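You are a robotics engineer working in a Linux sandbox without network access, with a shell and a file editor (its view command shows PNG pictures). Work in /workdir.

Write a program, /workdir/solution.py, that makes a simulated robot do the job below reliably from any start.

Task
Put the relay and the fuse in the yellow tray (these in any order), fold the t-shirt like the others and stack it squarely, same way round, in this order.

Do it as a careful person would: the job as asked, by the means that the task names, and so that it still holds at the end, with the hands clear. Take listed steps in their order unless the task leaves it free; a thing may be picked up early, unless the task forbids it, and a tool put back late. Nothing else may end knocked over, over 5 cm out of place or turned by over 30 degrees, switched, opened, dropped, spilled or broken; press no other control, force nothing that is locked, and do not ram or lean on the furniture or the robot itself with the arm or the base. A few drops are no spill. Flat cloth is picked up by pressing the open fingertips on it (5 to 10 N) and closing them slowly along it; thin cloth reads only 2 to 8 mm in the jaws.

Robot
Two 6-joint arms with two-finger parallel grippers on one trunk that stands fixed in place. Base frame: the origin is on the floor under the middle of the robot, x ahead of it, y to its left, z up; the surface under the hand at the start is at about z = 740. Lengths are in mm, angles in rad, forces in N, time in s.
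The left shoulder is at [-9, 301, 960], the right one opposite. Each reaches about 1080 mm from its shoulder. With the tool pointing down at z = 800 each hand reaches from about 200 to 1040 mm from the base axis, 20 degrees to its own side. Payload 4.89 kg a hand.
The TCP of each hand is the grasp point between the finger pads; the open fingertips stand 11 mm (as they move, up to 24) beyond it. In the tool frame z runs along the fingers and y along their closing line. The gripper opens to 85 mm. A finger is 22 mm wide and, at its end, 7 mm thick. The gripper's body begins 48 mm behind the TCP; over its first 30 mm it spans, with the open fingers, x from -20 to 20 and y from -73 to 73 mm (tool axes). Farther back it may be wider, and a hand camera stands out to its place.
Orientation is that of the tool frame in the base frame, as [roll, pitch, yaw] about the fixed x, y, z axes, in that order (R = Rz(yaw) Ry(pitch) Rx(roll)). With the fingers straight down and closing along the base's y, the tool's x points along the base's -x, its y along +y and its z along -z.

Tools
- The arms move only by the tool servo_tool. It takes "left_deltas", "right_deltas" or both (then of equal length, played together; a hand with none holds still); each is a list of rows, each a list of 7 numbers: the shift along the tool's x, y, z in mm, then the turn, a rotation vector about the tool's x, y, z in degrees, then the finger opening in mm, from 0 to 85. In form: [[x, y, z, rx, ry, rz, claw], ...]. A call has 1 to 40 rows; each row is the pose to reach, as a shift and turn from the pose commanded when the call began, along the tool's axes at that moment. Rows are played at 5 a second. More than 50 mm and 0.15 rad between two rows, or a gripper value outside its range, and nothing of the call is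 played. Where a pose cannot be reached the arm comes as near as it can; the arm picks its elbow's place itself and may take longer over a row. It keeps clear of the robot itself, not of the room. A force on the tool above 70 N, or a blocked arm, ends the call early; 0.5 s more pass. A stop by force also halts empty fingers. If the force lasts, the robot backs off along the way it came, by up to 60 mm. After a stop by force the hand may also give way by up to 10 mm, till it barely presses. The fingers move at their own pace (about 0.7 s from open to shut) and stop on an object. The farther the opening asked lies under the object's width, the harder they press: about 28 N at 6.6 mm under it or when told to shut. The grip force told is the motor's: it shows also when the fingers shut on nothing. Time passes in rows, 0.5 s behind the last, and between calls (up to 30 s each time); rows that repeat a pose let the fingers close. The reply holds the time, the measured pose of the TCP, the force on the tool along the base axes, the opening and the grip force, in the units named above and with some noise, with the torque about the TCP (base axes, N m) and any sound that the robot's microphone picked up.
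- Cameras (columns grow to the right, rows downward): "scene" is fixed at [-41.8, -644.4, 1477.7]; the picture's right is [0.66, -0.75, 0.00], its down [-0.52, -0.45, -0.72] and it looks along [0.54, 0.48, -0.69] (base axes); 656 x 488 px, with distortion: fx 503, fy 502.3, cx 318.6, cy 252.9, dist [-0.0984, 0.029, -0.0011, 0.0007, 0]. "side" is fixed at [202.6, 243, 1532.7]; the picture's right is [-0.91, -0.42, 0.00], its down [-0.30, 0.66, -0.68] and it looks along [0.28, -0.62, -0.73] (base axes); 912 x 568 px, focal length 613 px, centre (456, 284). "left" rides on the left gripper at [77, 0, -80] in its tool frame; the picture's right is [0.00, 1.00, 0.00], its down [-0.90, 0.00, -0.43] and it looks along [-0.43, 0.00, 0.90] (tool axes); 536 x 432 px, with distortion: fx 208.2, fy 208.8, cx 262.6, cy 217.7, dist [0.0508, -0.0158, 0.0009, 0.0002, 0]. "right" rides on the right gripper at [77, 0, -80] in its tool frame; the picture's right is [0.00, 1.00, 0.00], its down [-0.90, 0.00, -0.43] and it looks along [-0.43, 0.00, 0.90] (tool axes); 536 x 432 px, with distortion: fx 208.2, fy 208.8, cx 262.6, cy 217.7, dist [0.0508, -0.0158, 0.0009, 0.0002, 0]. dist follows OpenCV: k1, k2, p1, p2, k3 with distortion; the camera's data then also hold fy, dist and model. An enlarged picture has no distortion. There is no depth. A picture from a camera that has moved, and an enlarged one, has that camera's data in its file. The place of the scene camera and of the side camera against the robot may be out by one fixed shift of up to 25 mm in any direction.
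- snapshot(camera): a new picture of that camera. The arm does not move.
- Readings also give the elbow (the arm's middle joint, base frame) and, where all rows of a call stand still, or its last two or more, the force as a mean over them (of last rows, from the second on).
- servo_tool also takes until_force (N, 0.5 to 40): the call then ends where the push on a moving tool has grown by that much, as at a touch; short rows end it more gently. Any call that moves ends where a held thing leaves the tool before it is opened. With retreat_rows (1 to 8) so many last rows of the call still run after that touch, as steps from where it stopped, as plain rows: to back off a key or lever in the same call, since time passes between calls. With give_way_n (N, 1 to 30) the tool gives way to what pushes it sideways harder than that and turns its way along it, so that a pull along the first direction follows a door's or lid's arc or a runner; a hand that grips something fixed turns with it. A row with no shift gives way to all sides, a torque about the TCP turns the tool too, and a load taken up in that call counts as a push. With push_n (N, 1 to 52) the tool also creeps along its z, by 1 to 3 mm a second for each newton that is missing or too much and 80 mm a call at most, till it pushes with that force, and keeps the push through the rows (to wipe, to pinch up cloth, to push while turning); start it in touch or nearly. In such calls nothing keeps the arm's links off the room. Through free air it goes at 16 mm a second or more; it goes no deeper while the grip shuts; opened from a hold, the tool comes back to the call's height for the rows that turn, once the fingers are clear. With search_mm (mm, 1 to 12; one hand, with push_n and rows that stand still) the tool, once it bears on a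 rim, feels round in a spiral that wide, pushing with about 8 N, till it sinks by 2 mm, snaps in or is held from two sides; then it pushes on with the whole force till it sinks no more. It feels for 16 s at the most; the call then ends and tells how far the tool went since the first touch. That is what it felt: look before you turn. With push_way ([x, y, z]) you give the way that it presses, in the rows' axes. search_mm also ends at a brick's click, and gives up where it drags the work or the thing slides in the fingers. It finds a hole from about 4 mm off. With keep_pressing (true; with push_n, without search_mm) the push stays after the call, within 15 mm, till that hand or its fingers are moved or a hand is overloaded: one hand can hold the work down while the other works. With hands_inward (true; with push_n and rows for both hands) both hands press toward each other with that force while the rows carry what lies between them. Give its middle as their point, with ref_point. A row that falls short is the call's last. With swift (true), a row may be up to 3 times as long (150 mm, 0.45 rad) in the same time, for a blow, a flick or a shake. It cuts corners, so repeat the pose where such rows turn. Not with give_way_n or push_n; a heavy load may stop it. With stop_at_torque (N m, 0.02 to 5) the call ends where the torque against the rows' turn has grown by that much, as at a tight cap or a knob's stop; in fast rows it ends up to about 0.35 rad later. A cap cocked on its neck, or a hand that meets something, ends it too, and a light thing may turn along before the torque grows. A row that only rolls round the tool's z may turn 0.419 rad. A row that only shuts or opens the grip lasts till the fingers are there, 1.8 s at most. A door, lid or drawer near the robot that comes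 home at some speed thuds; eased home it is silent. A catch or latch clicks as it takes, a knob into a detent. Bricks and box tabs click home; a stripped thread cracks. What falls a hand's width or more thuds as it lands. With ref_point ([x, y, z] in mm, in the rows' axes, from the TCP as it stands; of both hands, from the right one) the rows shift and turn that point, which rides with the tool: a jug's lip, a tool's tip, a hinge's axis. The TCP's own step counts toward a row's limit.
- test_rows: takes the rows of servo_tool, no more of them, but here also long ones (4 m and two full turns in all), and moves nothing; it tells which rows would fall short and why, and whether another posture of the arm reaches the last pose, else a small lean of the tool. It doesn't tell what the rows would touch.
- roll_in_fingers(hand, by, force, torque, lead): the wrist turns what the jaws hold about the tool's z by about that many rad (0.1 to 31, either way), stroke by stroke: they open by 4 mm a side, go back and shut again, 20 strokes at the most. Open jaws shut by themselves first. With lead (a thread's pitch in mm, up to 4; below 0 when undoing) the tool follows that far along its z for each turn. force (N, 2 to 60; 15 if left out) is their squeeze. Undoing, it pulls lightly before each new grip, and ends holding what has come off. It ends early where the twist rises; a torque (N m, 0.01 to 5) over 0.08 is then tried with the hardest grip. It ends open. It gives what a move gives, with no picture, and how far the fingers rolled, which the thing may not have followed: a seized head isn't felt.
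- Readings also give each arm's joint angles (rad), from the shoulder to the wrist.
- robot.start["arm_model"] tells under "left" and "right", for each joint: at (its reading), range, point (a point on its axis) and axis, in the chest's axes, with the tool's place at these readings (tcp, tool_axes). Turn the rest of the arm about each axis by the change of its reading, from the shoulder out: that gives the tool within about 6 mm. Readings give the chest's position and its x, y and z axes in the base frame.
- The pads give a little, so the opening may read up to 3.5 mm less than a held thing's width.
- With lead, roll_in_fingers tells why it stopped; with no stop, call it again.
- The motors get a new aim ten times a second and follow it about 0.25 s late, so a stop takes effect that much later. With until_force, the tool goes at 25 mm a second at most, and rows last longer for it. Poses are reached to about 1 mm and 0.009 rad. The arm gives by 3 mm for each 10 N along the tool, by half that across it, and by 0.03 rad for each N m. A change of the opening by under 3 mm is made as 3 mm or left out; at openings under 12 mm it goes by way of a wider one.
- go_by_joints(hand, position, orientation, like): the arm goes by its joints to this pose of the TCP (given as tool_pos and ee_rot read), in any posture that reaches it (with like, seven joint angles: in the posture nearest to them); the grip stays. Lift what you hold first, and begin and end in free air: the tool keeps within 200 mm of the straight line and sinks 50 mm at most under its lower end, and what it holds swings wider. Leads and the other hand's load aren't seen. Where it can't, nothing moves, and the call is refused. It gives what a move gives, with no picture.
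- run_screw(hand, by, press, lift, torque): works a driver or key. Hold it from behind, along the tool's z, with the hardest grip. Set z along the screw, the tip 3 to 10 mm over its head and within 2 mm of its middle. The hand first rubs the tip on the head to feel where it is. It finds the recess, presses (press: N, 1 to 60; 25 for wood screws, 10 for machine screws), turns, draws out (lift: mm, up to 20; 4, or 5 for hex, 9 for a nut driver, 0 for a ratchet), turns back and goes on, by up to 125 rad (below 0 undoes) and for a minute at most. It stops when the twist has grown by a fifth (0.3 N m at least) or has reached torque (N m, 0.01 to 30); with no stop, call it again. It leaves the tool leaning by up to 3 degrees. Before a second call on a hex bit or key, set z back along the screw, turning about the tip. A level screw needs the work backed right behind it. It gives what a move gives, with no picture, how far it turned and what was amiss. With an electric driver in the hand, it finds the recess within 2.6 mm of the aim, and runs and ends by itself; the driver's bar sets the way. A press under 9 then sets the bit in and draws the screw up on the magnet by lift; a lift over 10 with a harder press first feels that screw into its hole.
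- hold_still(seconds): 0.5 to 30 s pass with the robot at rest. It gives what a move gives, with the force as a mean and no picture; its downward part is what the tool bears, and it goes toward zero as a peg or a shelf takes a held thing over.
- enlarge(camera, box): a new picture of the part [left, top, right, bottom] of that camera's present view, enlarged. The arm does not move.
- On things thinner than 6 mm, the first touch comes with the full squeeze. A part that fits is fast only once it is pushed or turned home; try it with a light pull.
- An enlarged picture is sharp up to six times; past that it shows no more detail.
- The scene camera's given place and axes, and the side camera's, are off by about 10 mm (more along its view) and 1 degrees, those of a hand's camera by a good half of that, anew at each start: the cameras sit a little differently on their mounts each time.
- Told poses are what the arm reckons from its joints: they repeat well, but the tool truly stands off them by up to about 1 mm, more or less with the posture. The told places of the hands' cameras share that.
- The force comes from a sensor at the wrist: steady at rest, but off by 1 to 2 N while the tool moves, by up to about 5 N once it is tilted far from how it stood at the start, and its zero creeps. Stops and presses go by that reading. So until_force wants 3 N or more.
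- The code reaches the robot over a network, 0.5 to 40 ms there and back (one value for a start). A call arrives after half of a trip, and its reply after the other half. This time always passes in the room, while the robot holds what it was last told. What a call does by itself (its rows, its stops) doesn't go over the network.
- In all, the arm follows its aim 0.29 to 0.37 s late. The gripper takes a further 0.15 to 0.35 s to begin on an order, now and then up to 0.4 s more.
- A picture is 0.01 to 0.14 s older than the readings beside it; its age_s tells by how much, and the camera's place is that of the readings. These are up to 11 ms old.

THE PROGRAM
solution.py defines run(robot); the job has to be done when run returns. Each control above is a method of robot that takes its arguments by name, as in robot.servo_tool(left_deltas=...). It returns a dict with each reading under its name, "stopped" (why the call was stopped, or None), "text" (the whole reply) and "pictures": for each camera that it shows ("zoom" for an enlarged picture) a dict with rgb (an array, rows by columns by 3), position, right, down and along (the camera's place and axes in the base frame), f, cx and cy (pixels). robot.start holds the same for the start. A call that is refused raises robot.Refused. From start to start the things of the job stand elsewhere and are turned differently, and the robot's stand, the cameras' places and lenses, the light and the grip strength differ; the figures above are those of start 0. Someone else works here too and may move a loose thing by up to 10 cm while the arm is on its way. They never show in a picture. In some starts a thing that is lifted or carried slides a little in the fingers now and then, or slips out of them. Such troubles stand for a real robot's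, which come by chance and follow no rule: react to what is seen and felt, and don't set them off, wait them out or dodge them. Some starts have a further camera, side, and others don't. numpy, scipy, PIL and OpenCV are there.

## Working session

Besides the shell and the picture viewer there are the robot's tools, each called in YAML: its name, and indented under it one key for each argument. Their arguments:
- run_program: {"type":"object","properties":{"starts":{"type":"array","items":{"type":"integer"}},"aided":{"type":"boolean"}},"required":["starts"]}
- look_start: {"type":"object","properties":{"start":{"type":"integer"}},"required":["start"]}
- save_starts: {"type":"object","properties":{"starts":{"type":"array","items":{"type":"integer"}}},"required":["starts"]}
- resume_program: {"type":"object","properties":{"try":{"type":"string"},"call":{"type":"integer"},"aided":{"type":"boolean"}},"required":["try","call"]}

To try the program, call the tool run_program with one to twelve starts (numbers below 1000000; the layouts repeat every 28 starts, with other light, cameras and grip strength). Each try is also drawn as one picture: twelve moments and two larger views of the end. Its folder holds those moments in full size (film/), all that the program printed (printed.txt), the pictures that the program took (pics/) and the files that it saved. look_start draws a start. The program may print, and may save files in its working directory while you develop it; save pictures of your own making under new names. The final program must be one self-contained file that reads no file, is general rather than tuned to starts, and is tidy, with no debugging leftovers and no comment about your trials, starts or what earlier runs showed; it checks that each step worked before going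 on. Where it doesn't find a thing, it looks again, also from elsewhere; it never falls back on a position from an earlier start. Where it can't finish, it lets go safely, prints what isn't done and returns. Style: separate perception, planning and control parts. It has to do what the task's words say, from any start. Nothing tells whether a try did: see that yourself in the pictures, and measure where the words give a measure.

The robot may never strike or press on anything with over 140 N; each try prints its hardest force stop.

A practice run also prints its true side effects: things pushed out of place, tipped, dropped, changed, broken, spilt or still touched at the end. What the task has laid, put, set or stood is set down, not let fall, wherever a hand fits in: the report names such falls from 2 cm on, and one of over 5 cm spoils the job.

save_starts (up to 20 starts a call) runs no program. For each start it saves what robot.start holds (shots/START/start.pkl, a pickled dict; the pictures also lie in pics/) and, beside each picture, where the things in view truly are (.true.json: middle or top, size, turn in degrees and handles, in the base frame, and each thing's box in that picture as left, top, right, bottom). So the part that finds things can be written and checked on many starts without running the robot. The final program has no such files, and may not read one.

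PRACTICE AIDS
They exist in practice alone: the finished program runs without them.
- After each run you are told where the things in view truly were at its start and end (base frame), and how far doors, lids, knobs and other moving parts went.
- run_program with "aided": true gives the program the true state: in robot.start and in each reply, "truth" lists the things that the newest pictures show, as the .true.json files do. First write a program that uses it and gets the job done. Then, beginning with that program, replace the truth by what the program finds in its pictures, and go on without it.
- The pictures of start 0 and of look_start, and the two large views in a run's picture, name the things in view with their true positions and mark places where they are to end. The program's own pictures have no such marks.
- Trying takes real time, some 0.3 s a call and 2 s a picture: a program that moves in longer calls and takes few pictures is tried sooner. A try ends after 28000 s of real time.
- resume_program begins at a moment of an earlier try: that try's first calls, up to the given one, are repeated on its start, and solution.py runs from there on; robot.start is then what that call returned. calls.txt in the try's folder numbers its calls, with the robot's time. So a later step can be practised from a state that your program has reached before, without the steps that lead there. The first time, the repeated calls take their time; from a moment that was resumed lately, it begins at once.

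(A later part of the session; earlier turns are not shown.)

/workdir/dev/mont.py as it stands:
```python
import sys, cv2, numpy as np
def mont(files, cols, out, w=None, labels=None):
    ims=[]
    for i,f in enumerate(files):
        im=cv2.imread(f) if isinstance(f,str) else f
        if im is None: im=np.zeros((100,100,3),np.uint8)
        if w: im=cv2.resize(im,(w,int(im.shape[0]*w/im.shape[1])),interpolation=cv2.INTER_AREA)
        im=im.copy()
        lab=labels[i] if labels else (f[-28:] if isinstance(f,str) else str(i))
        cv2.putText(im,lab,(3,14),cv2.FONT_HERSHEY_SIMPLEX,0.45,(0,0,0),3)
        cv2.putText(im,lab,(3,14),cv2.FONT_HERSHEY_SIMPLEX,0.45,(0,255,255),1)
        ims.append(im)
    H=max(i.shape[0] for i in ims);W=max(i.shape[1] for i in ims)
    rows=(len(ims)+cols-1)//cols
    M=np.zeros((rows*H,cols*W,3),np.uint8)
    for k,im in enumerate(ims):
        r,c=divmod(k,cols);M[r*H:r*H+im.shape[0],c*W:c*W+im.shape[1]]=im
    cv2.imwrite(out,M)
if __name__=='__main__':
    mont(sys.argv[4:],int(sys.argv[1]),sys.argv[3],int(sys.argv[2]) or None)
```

View /workdir/view/a.jpg

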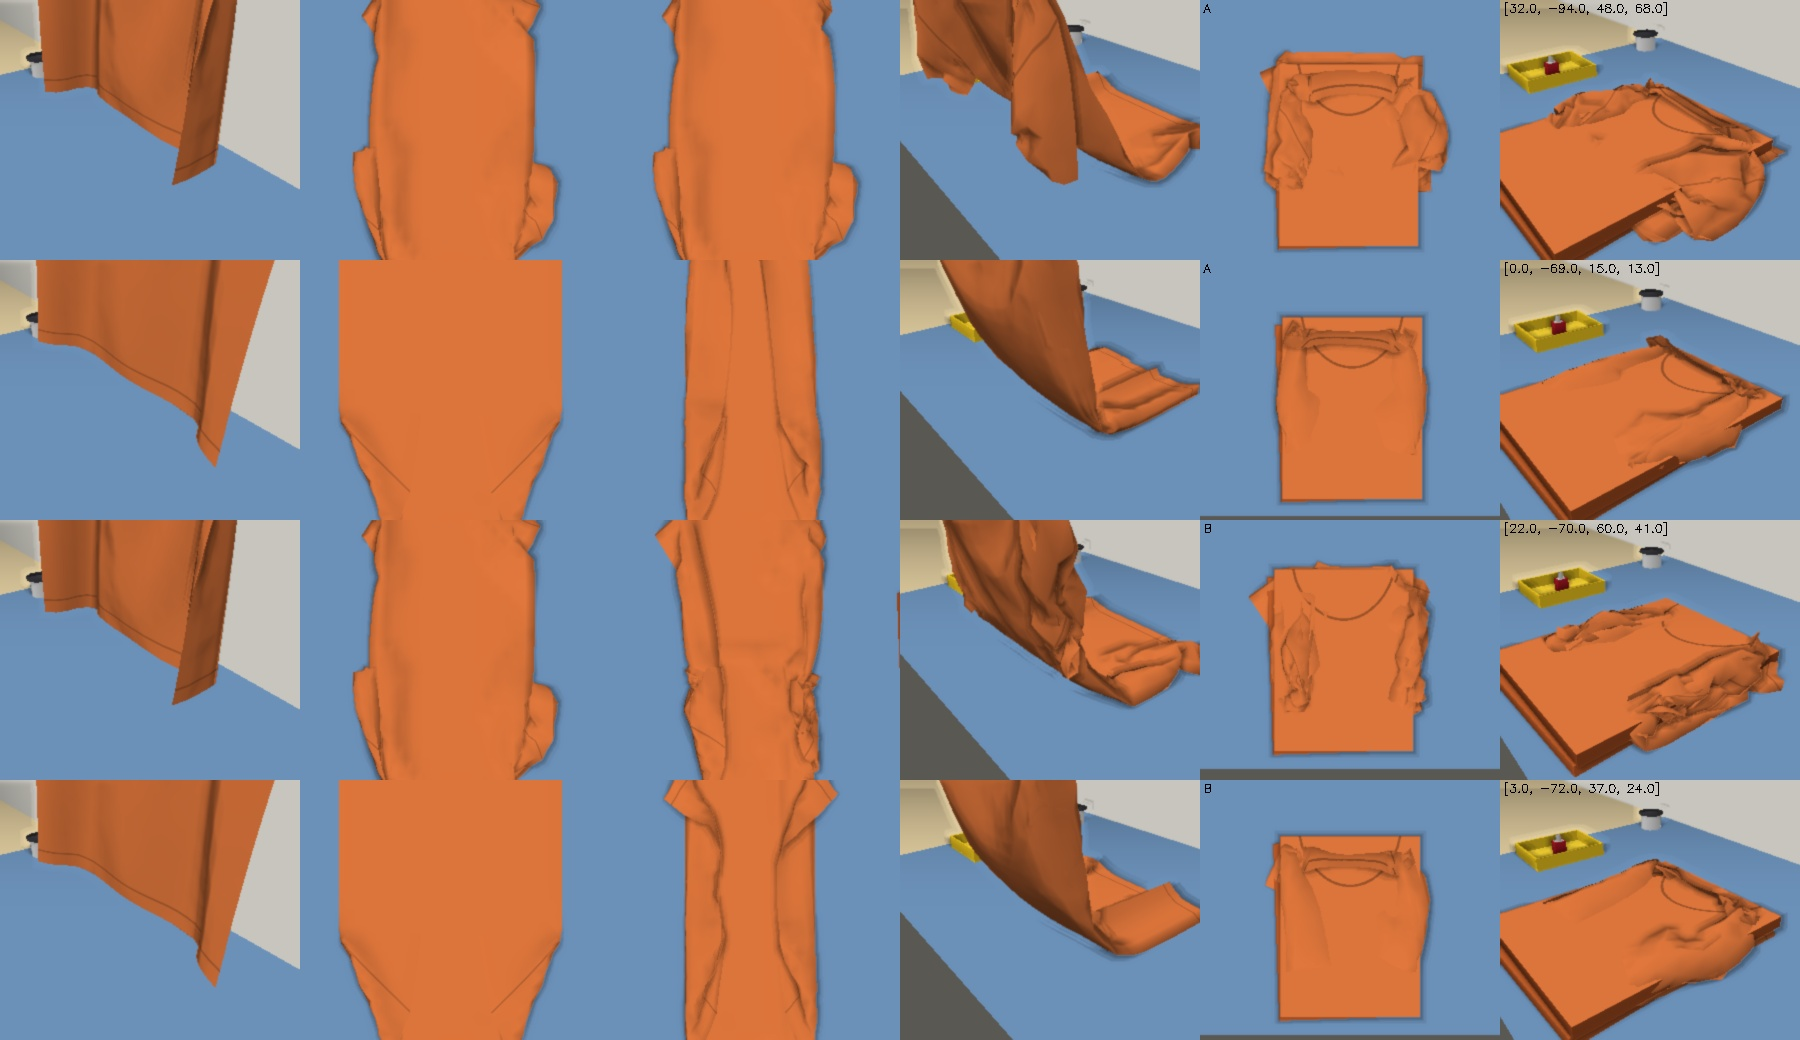

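```bash
cd /workdir; ls runs/010_start24/pics | grep png | tr '\n' ' '; echo; cat runs/010_start24/log.txt | cut -c1-220 | tail -60; python3 dev/mont.py 3 600 view/a.jpg runs/010_start24/pics/{041_left,042_right,057_left,058_right,075_left,076_right}.png
```

```text
000_left.png 000_right.png 000_scene.png 000_side.png 003_right.png 008_left.png 010_left.png 013_left.png 015_left.png 023_right.png 024_side.png 027_right.png 028_scene.png 030_right.png 035_side.png 036_scene.png 041_left.png 042_right.png 044_left.png 045_right.png 051_side.png 052_scene.png 057_left.png 058_right.png 060_left.png 061_right.png 067_side.png 068_scene.png 075_left.png 076_right.png 082_side.png 083_scene.png 
     [[586, -269, 795], [508, -314, 741], [562, -273, 741], [622, -401, 741]] [ 594. -319.  744.] top 873.0 open 0.13
     [[586, -269, 795], [508, -314, 741], [562, -273, 741], [622, -401, 741]] [ 594. -319.  744.] top 872.0 open 0.13
[t=4.5 real=26] down: L [470, 115, 1150] F[-0.1, 0.0, 0.2] g85.1 R [624, -251, 850] F[0.0, -0.4, 1.2] g59.9
[t=8.7 real=123] pinched: L [470, 115, 1150] F[0.1, 0.1, 0.0] g85.1 R [624, -252, 858] F[0.2, -0.7, 0.7] g3.6
[t=11.8 real=210] hung: L [389, -16, 1060] F[1.8, 0.1, -1.8] g85.1 R [600, -186, 1691] F[2.3, 0.2, -2.7] g3.6
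     [[629, -190, 1509], [608, -273, 1263], [573, -130, 1059], [701, -180, 1306]] [ 639. -161. 1173.] top 1696.0 open 0.08
     [[629, -185, 1508], [632, -275, 1265], [566, -164, 1057], [700, -171, 1306]] [ 634. -152. 1172.] top 1696.0 open 0.07
     [[627, -187, 1508], [613, -266, 1261], [565, -138, 1058], [696, -189, 1305]] [ 636. -156. 1172.] top 1696.0 open 0.07
     [[628, -188, 1509], [617, -274, 1263], [580, -158, 1056], [698, -183, 1305]] [ 639. -161. 1172.] top 1696.0 open 0.07
[t=21.9 real=341] caught: L [570, -151, 1074] F[3.1, -0.2, -2.5] g3.6 R [600, -186, 1690] F[2.7, 0.6, -3.1] g3.6
[t=31.2 real=520] hung: L [531, -305, 1562] F[4.1, -1.0, -4.0] g3.6 R [450, -495, 1300] F[0.2, -0.4, 0.8] g85.1
     [[471, -393, 837], [518, -248, 1069], [529, -303, 1552], [612, -372, 933]] [ 535. -259. 1260.] top 1587.0 open 0.08
[t=34.1 real=572] tip laid: L [530, 25, 1180] F[-0.2, 0.1, -0.1] g3.6 R [450, -495, 1300] F[-0.4, -0.6, 0.6] g85.1
     [[491, -382, 742], [512, -30, 741], [525, 31, 1182], [606, -301, 747]] [550.  15. 830.] top 1201.0 open 0.21
     [[491, -382, 742], [512, -30, 741], [525, 31, 1182], [606, -301, 747]] [553.  19. 830.] top 1201.0 open 0.21
[t=38.7 real=648] down: L [530, 24, 1180] F[-0.1, -0.2, -0.4] g3.6 R [494, -360, 764] F[-2.3, 0.2, 9.8] g50.0
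[t=43.2 real=707] pinched: L [530, 25, 1180] F[0.2, -0.6, -0.3] g3.6 R [494, -360, 768] F[-0.8, -0.3, 6.8] g4.3
corners 2 0
[t=45.8 real=747] stretched: L [816, 120, 1255] F[1.0, -0.4, -1.1] g3.6 R [815, -550, 1253] F[0.6, 0.8, -0.4] g4.3
     [[839, -587, 1241], [816, -310, 921], [810, 126, 1254], [861, -414, 844]] [865. -50. 944.] top 1278.0 open 0.18
[t=48.9 real=794] draped: L [305, 119, 776] F[0.6, -0.9, 0.3] g3.6 R [305, -550, 814] F[0.9, -0.6, 0.6] g4.0
[t=51.8 real=835] released: L [280, 119, 870] F[-0.1, -0.2, -0.2] g44.8 R [280, -550, 908] F[0.0, -1.1, 0.6] g44.8
[t=53.9 real=843] look: L [460, -45, 1181] F[0.1, 0.0, 0.2] g84.1 R [461, -386, 1180] F[0.2, -0.9, 1.0] g84.1
     [[320, -563, 815], [588, -317, 749], [289, 118, 753], [711, -426, 750]] [621. -58. 742.] top 817.0 open 0.56
try sleeves
     [[320, -563, 815], [588, -317, 749], [289, 118, 753], [711, -426, 750]] [621. -58. 742.] top 817.0 open 0.56
[t=57.3 real=863] down: L [342, 70, 765] F[-0.6, 0.2, 7.1] g46.1 R [678, -363, 764] F[-1.5, -0.4, 5.6] g45.5
[t=66.4 real=1017] pinched: L [343, 69, 768] F[0.7, -1.4, 4.1] g5.2 R [678, -363, 767] F[-0.4, 0.6, 1.9] g3.2
[t=69.3 real=1059] stretched: L [815, 47, 1344] F[1.5, -0.2, -1.5] g4.9 R [815, -477, 1344] F[0.8, 1.0, 0.4] g3.2
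     [[855, -427, 784], [875, 34, 844], [845, 54, 1275], [841, -506, 1283]] [ 887. -217. 1193.] top 1341.0 open 0.17
[t=72.7 real=1103] draped: L [295, 46, 776] F[1.0, 0.0, 0.6] g4.9 R [295, -477, 814] F[0.4, -0.5, 0.6] g3.2
[t=75.3 real=1125] released: L [270, 46, 870] F[0.0, -0.3, 0.4] g44.8 R [270, -477, 909] F[-0.1, -1.1, 0.4] g45.2
[t=77.2 real=1128] look: L [460, -45, 1181] F[0.1, -0.1, 0.7] g85.1 R [460, -385, 1180] F[-0.2, -0.9, 0.7] g85.1
     [[742, -438, 742], [744, 40, 743], [274, 103, 753], [313, -506, 766]] [ 434. -221.  746.] top 774.0 open 0.72
frame [(-238, 18), (238, -18), (335, 446), (-276, 451), (0, 310)]
try hem
hem 478.0041840821061
     [[742, -438, 742], [744, 40, 743], [274, 103, 753], [313, -506, 766]] [ 434. -221.  746.] top 774.0 open 0.72
[t=80.7 real=1146] down: L [726, 8, 765] F[0.5, 0.0, 3.6] g44.8 R [725, -406, 765] F[-0.8, -0.6, 6.1] g44.8
[t=85.1 real=1193] pinched: L [727, 8, 768] F[-1.0, -1.7, 1.0] g3.6 R [725, -405, 767] F[0.1, 0.0, 3.0] g4.3
[t=88.0 real=1222] stretched: L [815, -17, 1394] F[2.4, -0.2, -2.2] g3.6 R [815, -413, 1394] F[1.0, 0.2, -0.6] g4.0
     [[856, -415, 1373], [851, -10, 1386], [856, -31, 841], [862, -456, 868]] [ 785. -250.  742.] top 1405.0 open 0.14
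[t=91.8 real=1263] draped: L [240, -18, 776] F[0.7, -0.3, 1.9] g3.6 R [240, -412, 775] F[1.1, -1.1, 0.9] g4.0
[t=94.4 real=1285] released: L [215, -18, 870] F[0.4, 0.1, -0.1] g45.2 R [215, -412, 870] F[0.2, -1.0, 0.2] g45.2
no: a move was cut short: out of reach
try sleeves
no: a move was cut short: stopped in row 9 (right hand): the force on the tool passed its limit at 70 N (the readings are from after the stop); the commanded pose is now the measured one
try side
     [[254, -406, 753], [259, 9, 755], [728, 46, 749], [689, -408, 759]] [ 782. -246.  746.] top 778.0 open 0.78
[t=100.7 real=1297] down: L [834, -38, 762] F[-3.1, -0.2, 8.8] g45.5 R [832, -428, 762] F[-1.8, 0.1, 6.5] g45.2
[t=104.3 real=1302] pinched: L [834, -38, 764] F[-1.1, -1.3, 5.3] g0.0 R [832, -428, 764] F[0.1, 0.3, 4.1] g0.0
[t=106.8 real=1305] stretched: L [822, -27, 1399] F[3.0, 0.2, -1.9] g0.0 R [833, -404, 1401] F[1.1, 0.7, -0.2] g0.0
     [[254, -406, 753], [259, 9, 755], [728, 46, 749], [689, -408, 759]] [ 782. -246.  746.] top 778.0 open 0.78
```

View /workdir/view/a.jpg

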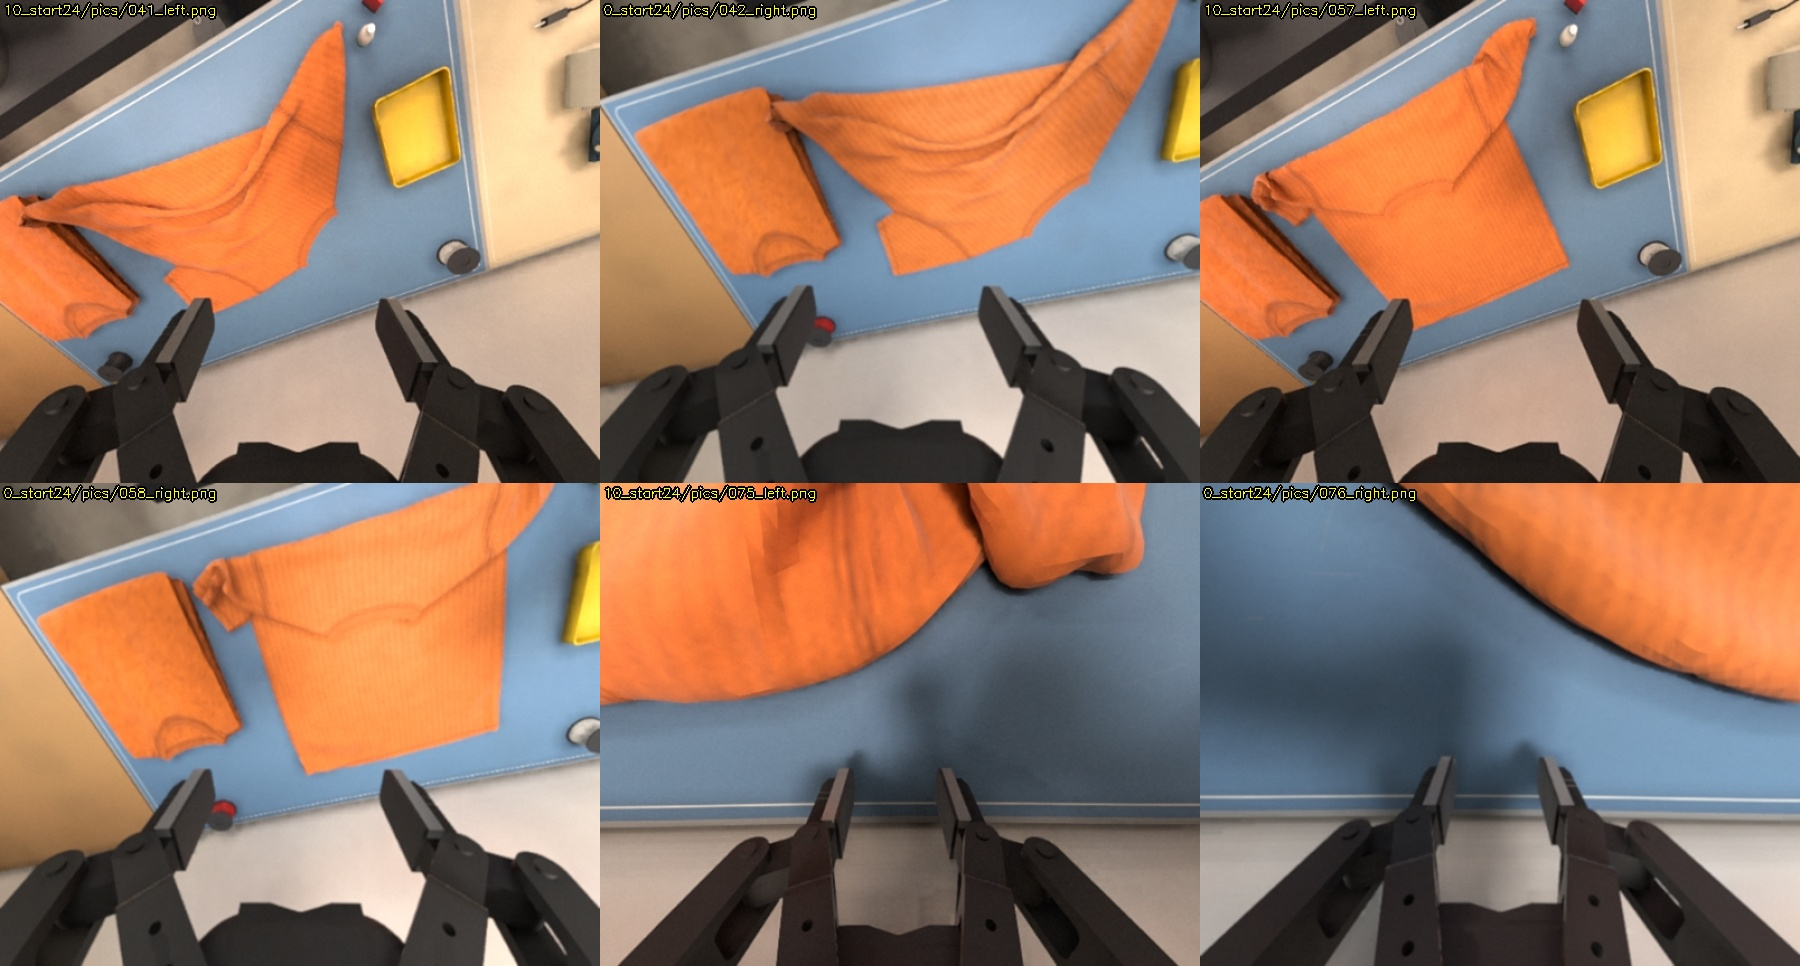

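```bash
cd /workdir; python3 dev/mont.py 3 640 view/a.jpg runs/010_start24/pics/{035_side,051_side,067_side,052_scene,068_scene,083_scene}.png; ls runs/010_start24 runs/010_start24/film; for s in 16 18 22 23 6; do echo == $s; tail -n 12 runs/010_start$s/log.txt | cut -c1-200; done
```

```text
runs/010_start24:
calls.txt
film
film.png
log.txt
pics
printed.txt
solution.py

runs/010_start24/film:
00_0s.png
01_14s.png
02_28s.png
03_34s.png
04_46s.png
05_57s.png
06_66s.png
07_75s.png
08_88s.png
09_94s.png
10_107s.png
11_107s.png
== 16
    s.run(*stages)
    ~~~~~^^^^^^^^^
  File "solution.py", line 277, in run
    raise Trouble('a move was cut short: %s' % why)
<run_path>.Trouble: a move was cut short: stopped in row 6 (right hand): the held thing left the tool; the commanded pose is now the measured one
 f: [2.618, -3.316]
right joints allow a turn about the tool's z of: [3.491, -2.443]
chest position: [0.3, -0.0, 960.1]
chest axes: [[1.0, 0.0, -0.0003], [0.0, 1.0, 0.0001], [0.0003, -0.0001, 1.0]]
stopped in row 6 (right hand): the held thing left the tool; the commanded pose is now the measured one
[t=22.8 real=428] end: L [753, 99, 1621] F[3.0, -3.5, -1.9] g9.3 R [704, -488, 1624] F[0.5, -0.2, -2.3] g0.0
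     [[758, 98, 1620], [732, 81, 1472], [746, 180, 1112], [756, 56, 1533]] [ 767.   69. 1390.] top 1666.0 open 0.09
== 18
     [[587, -340, 774], [470, -262, 772], [804, -76, 769], [725, -382, 741]] [ 858. -230.  742.] top 804.0 open 0.44
[t=162.5 real=1900] released: L [680, -93, 885] F[-0.4, -0.3, -0.4] g35.9 R [669, -357, 884] F[-0.1, 0.3, 0.0] g36.4
[t=164.3 real=1904] look: L [560, -46, 1181] F[0.0, -0.3, -0.9] g85.3 R [560, -385, 1179] F[-0.4, 0.4, -0.4] g85.3
     [[585, -341, 774], [471, -262, 772], [804, -76, 769], [725, -382, 741]] [ 858. -230.  742.] top 809.0 open 0.44
     [[585, -341, 774], [471, -262, 772], [804, -76, 769], [725, -382, 741]] [ 858. -230.  742.] top 809.0 open 0.44
[t=168.6 real=1933] down: L [560, 235, 1200] F[-0.5, -0.2, -0.4] g85.3 R [679, -362, 763] F[-1.3, 1.0, 7.8] g70.5
[t=172.1 real=1978] pinched: L [560, 235, 1200] F[0.3, -0.2, -0.7] g85.3 R [679, -362, 773] F[0.1, 2.2, 7.0] g12.5
[t=174.9 real=2012] half way: L [560, 234, 1200] F[0.3, 0.1, -0.8] g85.3 R [602, -573, 920] F[0.1, 1.3, -1.2] g11.7
     [[521, -549, 891], [454, -481, 777], [792, -347, 767], [642, -581, 870]] [ 750. -484.  742.] top 953.0 open 0.31
[t=177.5 real=2055] there: L [560, 235, 1200] F[-0.2, 0.1, -0.6] g85.3 R [525, -783, 818] F[2.5, 5.8, 7.8] g12.0
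[t=181.0 real=2098] released: L [560, 234, 1200] F[0.1, 0.3, -0.2] g85.3 R [525, -783, 910] F[-0.5, 0.5, -0.3] g60.8
     [[450, -712, 819], [380, -562, 772], [740, -530, 769], [570, -770, 800]] [ 686. -606.  783.] top 859.0 open 0.32
== 22
frame [(-23, -7), (23, 7), (331, 338), (-275, 116), (0, 354)]
try side
     [[507, -354, 742], [465, -330, 741], [240, 62, 731], [780, -291, 753]] [566.   3. 742.] top 787.0 open 0.55
[t=61.1 real=1042] down: L [279, 53, 766] F[1.4, -0.2, 9.9] g45.2 R [507, -320, 767] F[-1.6, -1.9, 12.2] g46.8
[t=69.2 real=1185] pinched: L [279, 53, 768] F[1.3, -0.7, 6.0] g3.6 R [506, -319, 769] F[0.3, 0.1, 5.4] g4.3
[t=72.5 real=1236] stretched: L [840, 47, 1404] F[-0.3, -0.3, -0.4] g3.2 R [840, -377, 1404] F[-0.8, 0.1, -2.6] g4.3
     [[837, -379, 1353], [787, -245, 958], [857, 45, 1347], [885, -409, 1150]] [ 920. -175. 1131.] top 1400.0 open 0.19
[t=76.3 real=1304] draped: L [260, 48, 775] F[1.0, -0.5, 1.6] g3.2 R [261, -377, 777] F[-0.6, -0.5, 4.9] g4.1
[t=79.4 real=1343] released: L [234, 48, 870] F[0.1, 0.1, 0.4] g44.8 R [234, -377, 870] F[-2.9, 0.3, 0.4] g45.2
[t=81.5 real=1353] look: L [510, 5, 1180] F[0.4, 0.5, 0.1] g85.3 R [510, -334, 1180] F[-0.6, -0.4, -0.2] g84.8
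     [[255, -376, 753], [548, -243, 742], [269, 31, 745], [465, -402, 741]] [ 502. -156.  760.] top 803.0 open 0.36
frame [(86, -136), (-86, 136), (297, 212), (-104, -43), (0, 183)]
== 23
frame [(-2, -37), (2, 37), (195, 385), (-135, 53), (0, 270)]
try side
     [[426, -444, 758], [461, -373, 752], [459, 25, 763], [589, -426, 751]] [ 575. -169.  744.] top 805.0 open 0.26
[t=81.8 real=1300] down: L [485, -4, 764] F[-1.1, -0.3, 5.1] g45.2 R [450, -410, 775] F[-1.8, 0.7, 33.6] g46.5
[t=85.9 real=1383] pinched: L [484, -4, 767] F[-0.3, -0.7, 0.6] g2.6 R [450, -412, 779] F[-1.1, -3.1, 14.6] g10.9
[t=89.0 real=1434] stretched: L [900, -18, 1404] F[0.0, -0.4, -1.3] g2.6 R [900, -413, 1404] F[0.7, 1.6, -1.3] g8.9
     [[939, -428, 1269], [861, -408, 1051], [934, -16, 1361], [976, -386, 1103]] [ 890. -208. 1057.] top 1422.0 open 0.16
[t=92.8 real=1498] draped: L [410, -17, 775] F[0.3, -0.2, -0.5] g2.6 R [411, -413, 778] F[2.9, 0.4, 7.8] g8.2
[t=96.5 real=1545] released: L [384, -17, 870] F[0.0, -0.4, -0.6] g45.2 R [385, -413, 870] F[-0.3, -0.3, 0.0] g45.5
[t=98.5 real=1551] look: L [660, -45, 1180] F[-0.6, -0.6, -0.2] g85.1 R [660, -385, 1180] F[-0.4, -0.3, -0.1] g85.1
     [[520, -402, 778], [604, -403, 747], [425, 3, 751], [690, -402, 748]] [ 650. -187.  745.] top 821.0 open 0.32
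frame [(39, -15), (-39, 15), (280, 324), (-118, 49), (0, 233)]
== 6
    s.run(*stages)
    ~~~~~^^^^^^^^^
  File "solution.py", line 277, in run
    raise Trouble('a move was cut short: %s' % why)
<run_path>.Trouble: a move was cut short: stopped in row 5 (right hand): the held thing left the tool; the commanded pose is now the measured one
 l's z of: [2.793, -3.142]
right joints allow a turn about the tool's z of: [3.665, -2.443]
chest position: [-0.0, 0.1, 959.9]
chest axes: [[1.0, 0.0, -0.0001], [0.0, 1.0, 0.0], [0.0001, 0.0, 1.0]]
stopped in row 5 (right hand): the held thing left the tool; the commanded pose is now the measured one
[t=26.2 real=564] end: L [732, 66, 1587] F[-1.0, 1.5, 2.9] g46.9 R [653, -462, 1606] F[3.1, -0.8, 0.2] g0.0
     [[753, 59, 1566], [764, 77, 1378], [703, 37, 1091], [698, -40, 1591]] [ 726.  114. 1367.] top 1648.0 open 0.07
```

View /workdir/view/a.jpg

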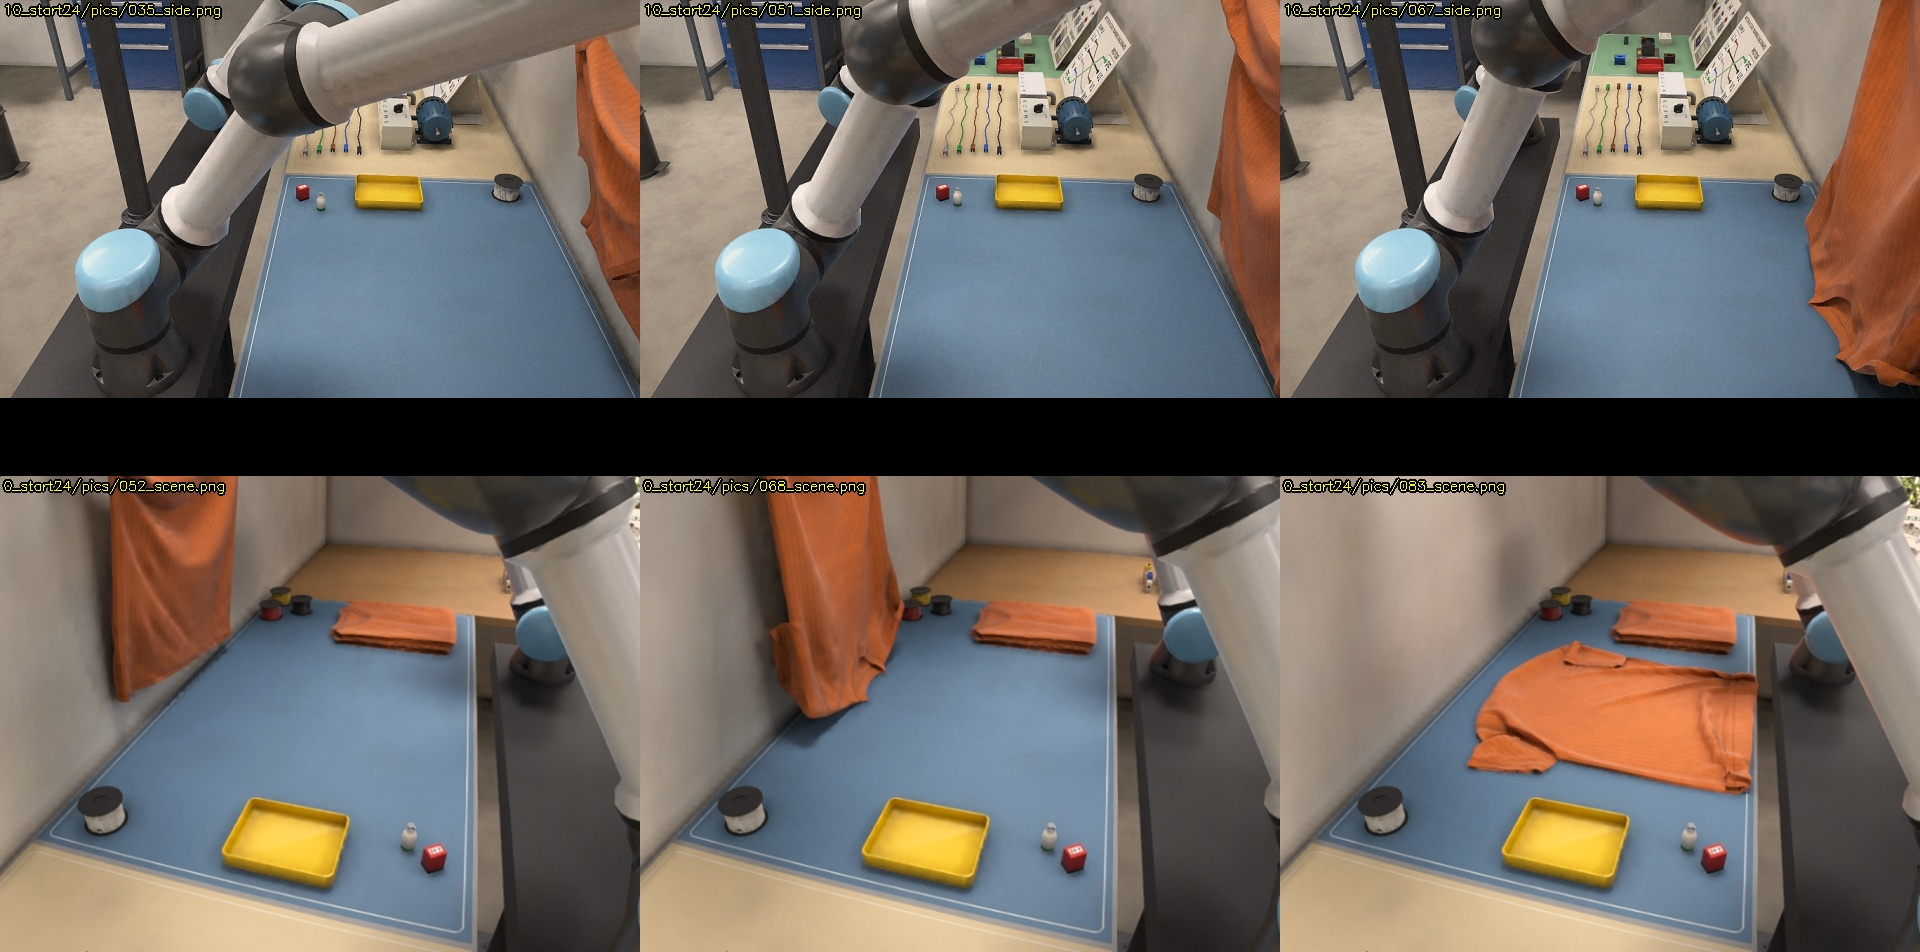

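```bash
cd /workdir; for s in 18 22 23; do echo == $s; grep -E "down:|pinched|deeper|look:|^try|^frame|^job|caught" -A0 runs/010_start$s/log.txt | cut -c1-150 | head -46; done; python3 dev/mont.py 4 480 view/a.jpg $(for s in 18 22 23; do ls runs/010_start$s/film/0[3568]*.png; done)
```

```text
== 18
[t=5.2 real=40] down: L [570, 115, 1150] F[-0.2, -0.2, -0.6] g85.3 R [728, -354, 764] F[0.6, -0.5, 8.2] g60.8
[t=8.9 real=149] pinched: L [570, 115, 1150] F[-0.4, -0.1, -0.1] g85.3 R [727, -354, 768] F[-0.3, 1.2, 4.2] g4.4
--
[t=18.2 real=367] down: L [546, -212, 764] F[0.0, -0.1, 3.7] g50.7 R [560, -455, 1180] F[-0.3, 0.3, -0.5] g3.9
[t=26.1 real=508] pinched: L [546, -211, 768] F[0.5, 0.0, 3.4] g6.5 R [560, -455, 1180] F[-0.3, 0.3, -0.8] g3.9
--
[t=37.5 real=691] look: L [559, -45, 1181] F[0.2, -0.2, -1.3] g83.7 R [560, -384, 1180] F[-0.2, 0.5, 0.1] g84.0
--
frame [(105, -21), (-105, 21), (188, 487), (65, -155), (0, 194)]
try side
--
[t=41.5 real=739] down: L [411, 89, 765] F[-1.2, 0.3, 7.3] g46.0 R [404, -368, 770] F[-3.8, 0.5, 23.0] g46.3
[t=49.4 real=885] pinched: L [411, 88, 768] F[0.8, -2.2, 3.4] g12.7 R [404, -367, 773] F[1.1, 0.5, 6.1] g3.6
--
[t=61.6 real=1022] look: L [560, -45, 1181] F[-0.5, -0.4, 0.4] g85.3 R [560, -384, 1180] F[-0.3, 0.5, 0.0] g84.8
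--
frame [(-200, 2), (200, -2), (281, 519), (-199, 352), (0, 405)]
try hem
--
[t=65.2 real=1035] down: L [789, -94, 765] F[-0.2, -0.4, 1.9] g45.5 R [794, -430, 764] F[-0.7, -0.2, 3.6] g45.5
[t=66.1 real=1043] deeper: L [789, -95, 764] F[-1.4, 0.5, 6.5] g46.0 R [794, -430, 764] F[-0.7, 0.0, 3.9] g45.5
[t=74.4 real=1120] pinched: L [789, -95, 767] F[-0.8, 0.4, 4.9] g4.4 R [794, -429, 767] F[-0.2, 1.1, 1.1] g3.9
--
[t=86.7 real=1222] look: L [560, -45, 1181] F[0.1, -0.4, -0.2] g85.3 R [561, -386, 1180] F[0.0, 0.1, -0.1] g85.3
--
frame [(-186, -1), (186, 1), (171, 486), (-163, 407), (0, 543)]
job {'right': 0} 124.06920415224909
--
[t=90.5 real=1237] down: L [560, 235, 1200] F[-0.6, -0.5, -0.2] g85.3 R [784, -85, 765] F[-0.9, 0.0, 6.5] g46.0
[t=98.4 real=1352] pinched: L [560, 234, 1200] F[-0.5, -0.3, -0.4] g85.3 R [784, -85, 769] F[-1.1, -0.3, 4.9] g6.8
--
[t=105.7 real=1408] look: L [560, -44, 1181] F[-0.2, 0.2, -0.6] g85.3 R [560, -385, 1179] F[-0.4, 0.2, 0.1] g85.3
--
job {'right': 0} 92.70798200908172
--
[t=110.5 real=1428] down: L [560, 235, 1200] F[-0.1, -0.1, -0.6] g85.3 R [368, -36, 765] F[-0.5, 0.3, 6.6] g45.5
[t=113.7 real=1481] pinched: L [560, 235, 1200] F[-0.1, -0.2, -0.3] g85.3 R [369, -35, 768] F[-0.4, -0.7, 4.6] g8.1
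--
[t=120.0 real=1543] look: L [560, -46, 1180] F[0.0, 0.5, 0.0] g85.3 R [560, -385, 1180] F[0.0, 0.2, -0.2] g85.3
--
job {'right': 0} 124.06920415224909
--
[t=123.6 real=1557] down: L [560, 235, 1201] F[0.4, -0.1, 0.2] g85.3 R [693, -363, 764] F[-1.4, 0.7, 6.9] g45.2
[t=127.3 real=1596] pinched: L [560, 235, 1201] F[0.6, 0.2, 0.0] g85.3 R [693, -362, 768] F[-0.4, -0.2, 3.3] g5.2
--
[t=132.5 real=1631] look: L [560, -45, 1180] F[0.5, 0.3, 0.1] g85.3 R [560, -385, 1180] F[-0.3, -0.1, -0.2] g85.3
== 22
[t=6.2 real=61] down: L [520, 165, 1150] F[0.3, 0.1, 0.2] g85.3 R [573, -223, 762] F[-0.2, -1.6, 6.0] g62.0
[t=10.0 real=166] pinched: L [520, 165, 1150] F[-0.1, 0.1, 0.1] g85.3 R [572, -223, 768] F[0.7, 0.0, 5.3] g4.8
--
[t=21.6 real=369] caught: L [646, -83, 1050] F[0.3, -0.1, -0.1] g3.6 R [600, -136, 1690] F[-1.3, -1.4, -5.1] g4.3
--
[t=32.8 real=569] look: L [510, 5, 1180] F[-0.4, -0.3, 0.5] g85.3 R [510, -334, 1180] F[-0.9, -0.3, -0.6] g84.8
--
frame [(75, -15), (-75, 15), (154, 460), (90, -163), (0, 161)]
try side
--
[t=36.1 real=620] down: L [358, 127, 766] F[-0.9, 0.3, 10.3] g45.6 R [360, -297, 771] F[-3.9, -1.4, 22.6] g47.2
[t=44.6 real=829] pinched: L [358, 126, 769] F[-0.8, 0.1, 6.5] g6.0 R [362, -297, 774] F[0.4, -4.3, 16.7] g3.6
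--
[t=56.5 real=1008] look: L [510, 5, 1180] F[0.0, 0.2, 0.3] g85.3 R [510, -334, 1180] F[-0.8, 0.0, -0.8] g85.3
--
frame [(-23, -7), (23, 7), (331, 338), (-275, 116), (0, 354)]
try side
--
[t=61.1 real=1042] down: L [279, 53, 766] F[1.4, -0.2, 9.9] g45.2 R [507, -320, 767] F[-1.6, -1.9, 12.2] g46.8
[t=69.2 real=1185] pinched: L [279, 53, 768] F[1.3, -0.7, 6.0] g3.6 R [506, -319, 769] F[0.3, 0.1, 5.4] g4.3
--
[t=81.5 real=1353] look: L [510, 5, 1180] F[0.4, 0.5, 0.1] g85.3 R [510, -334, 1180] F[-0.6, -0.4, -0.2] g84.8
--
frame [(86, -136), (-86, 136), (297, 212), (-104, -43), (0, 183)]
== 23
[t=5.8 real=46] down: L [669, 115, 1150] F[0.0, -0.2, -0.4] g85.1 R [708, -331, 764] F[0.7, -0.9, 9.4] g60.1
[t=9.5 real=143] pinched: L [670, 115, 1150] F[-0.3, -0.2, -0.5] g85.1 R [707, -331, 769] F[-0.7, 0.4, 4.8] g5.9
--
[t=21.7 real=379] caught: L [681, -163, 1080] F[-0.1, 0.8, -0.2] g3.6 R [600, -185, 1690] F[1.9, 0.7, -1.2] g5.6
--
[t=33.3 real=625] look: L [660, -45, 1180] F[-0.2, -0.2, -0.2] g85.1 R [660, -384, 1180] F[-0.4, -0.1, -0.8] g85.1
--
frame [(-46, -50), (46, 50), (276, 360), (-20, -210), (0, 131)]
try side
--
[t=37.2 real=674] down: L [515, 81, 766] F[-0.5, -1.2, 10.8] g45.9 R [522, -382, 771] F[-1.6, 0.9, 20.8] g47.2
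[t=45.7 real=841] pinched: L [515, 80, 769] F[0.7, -2.2, 7.8] g5.9 R [523, -381, 773] F[1.2, 4.7, 15.9] g2.3
--
[t=57.2 real=994] look: L [660, -45, 1179] F[-0.3, -0.6, -0.5] g85.1 R [660, -385, 1180] F[0.0, 0.1, -0.6] g85.1
--
frame [(60, -67), (-60, 67), (165, 402), (-56, -30), (0, 110)]
try side
--
[t=61.5 real=1036] down: L [383, -21, 768] F[0.3, 0.3, 12.8] g38.0 R [616, -373, 768] F[-2.3, -0.4, 14.8] g45.2
[t=65.6 real=1109] pinched: L [382, -19, 767] F[-2.8, -1.2, 1.2] g3.3 R [615, -373, 770] F[0.3, 0.8, 7.6] g4.0
--
[t=77.8 real=1259] look: L [660, -45, 1180] F[-0.2, -0.3, -0.5] g84.8 R [659, -385, 1180] F[-0.6, -0.2, -0.2] g85.1
--
frame [(-2, -37), (2, 37), (195, 385), (-135, 53), (0, 270)]
try side
--
[t=81.8 real=1300] down: L [485, -4, 764] F[-1.1, -0.3, 5.1] g45.2 R [450, -410, 775] F[-1.8, 0.7, 33.6] g46.5
[t=85.9 real=1383] pinched: L [484, -4, 767] F[-0.3, -0.7, 0.6] g2.6 R [450, -412, 779] F[-1.1, -3.1, 14.6] g10.9
--
[t=98.5 real=1551] look: L [660, -45, 1180] F[-0.6, -0.6, -0.2] g85.1 R [660, -385, 1180] F[-0.4, -0.3, -0.1] g85.1
--
frame [(39, -15), (-39, 15), (280, 324), (-118, 49), (0, 233)]
```

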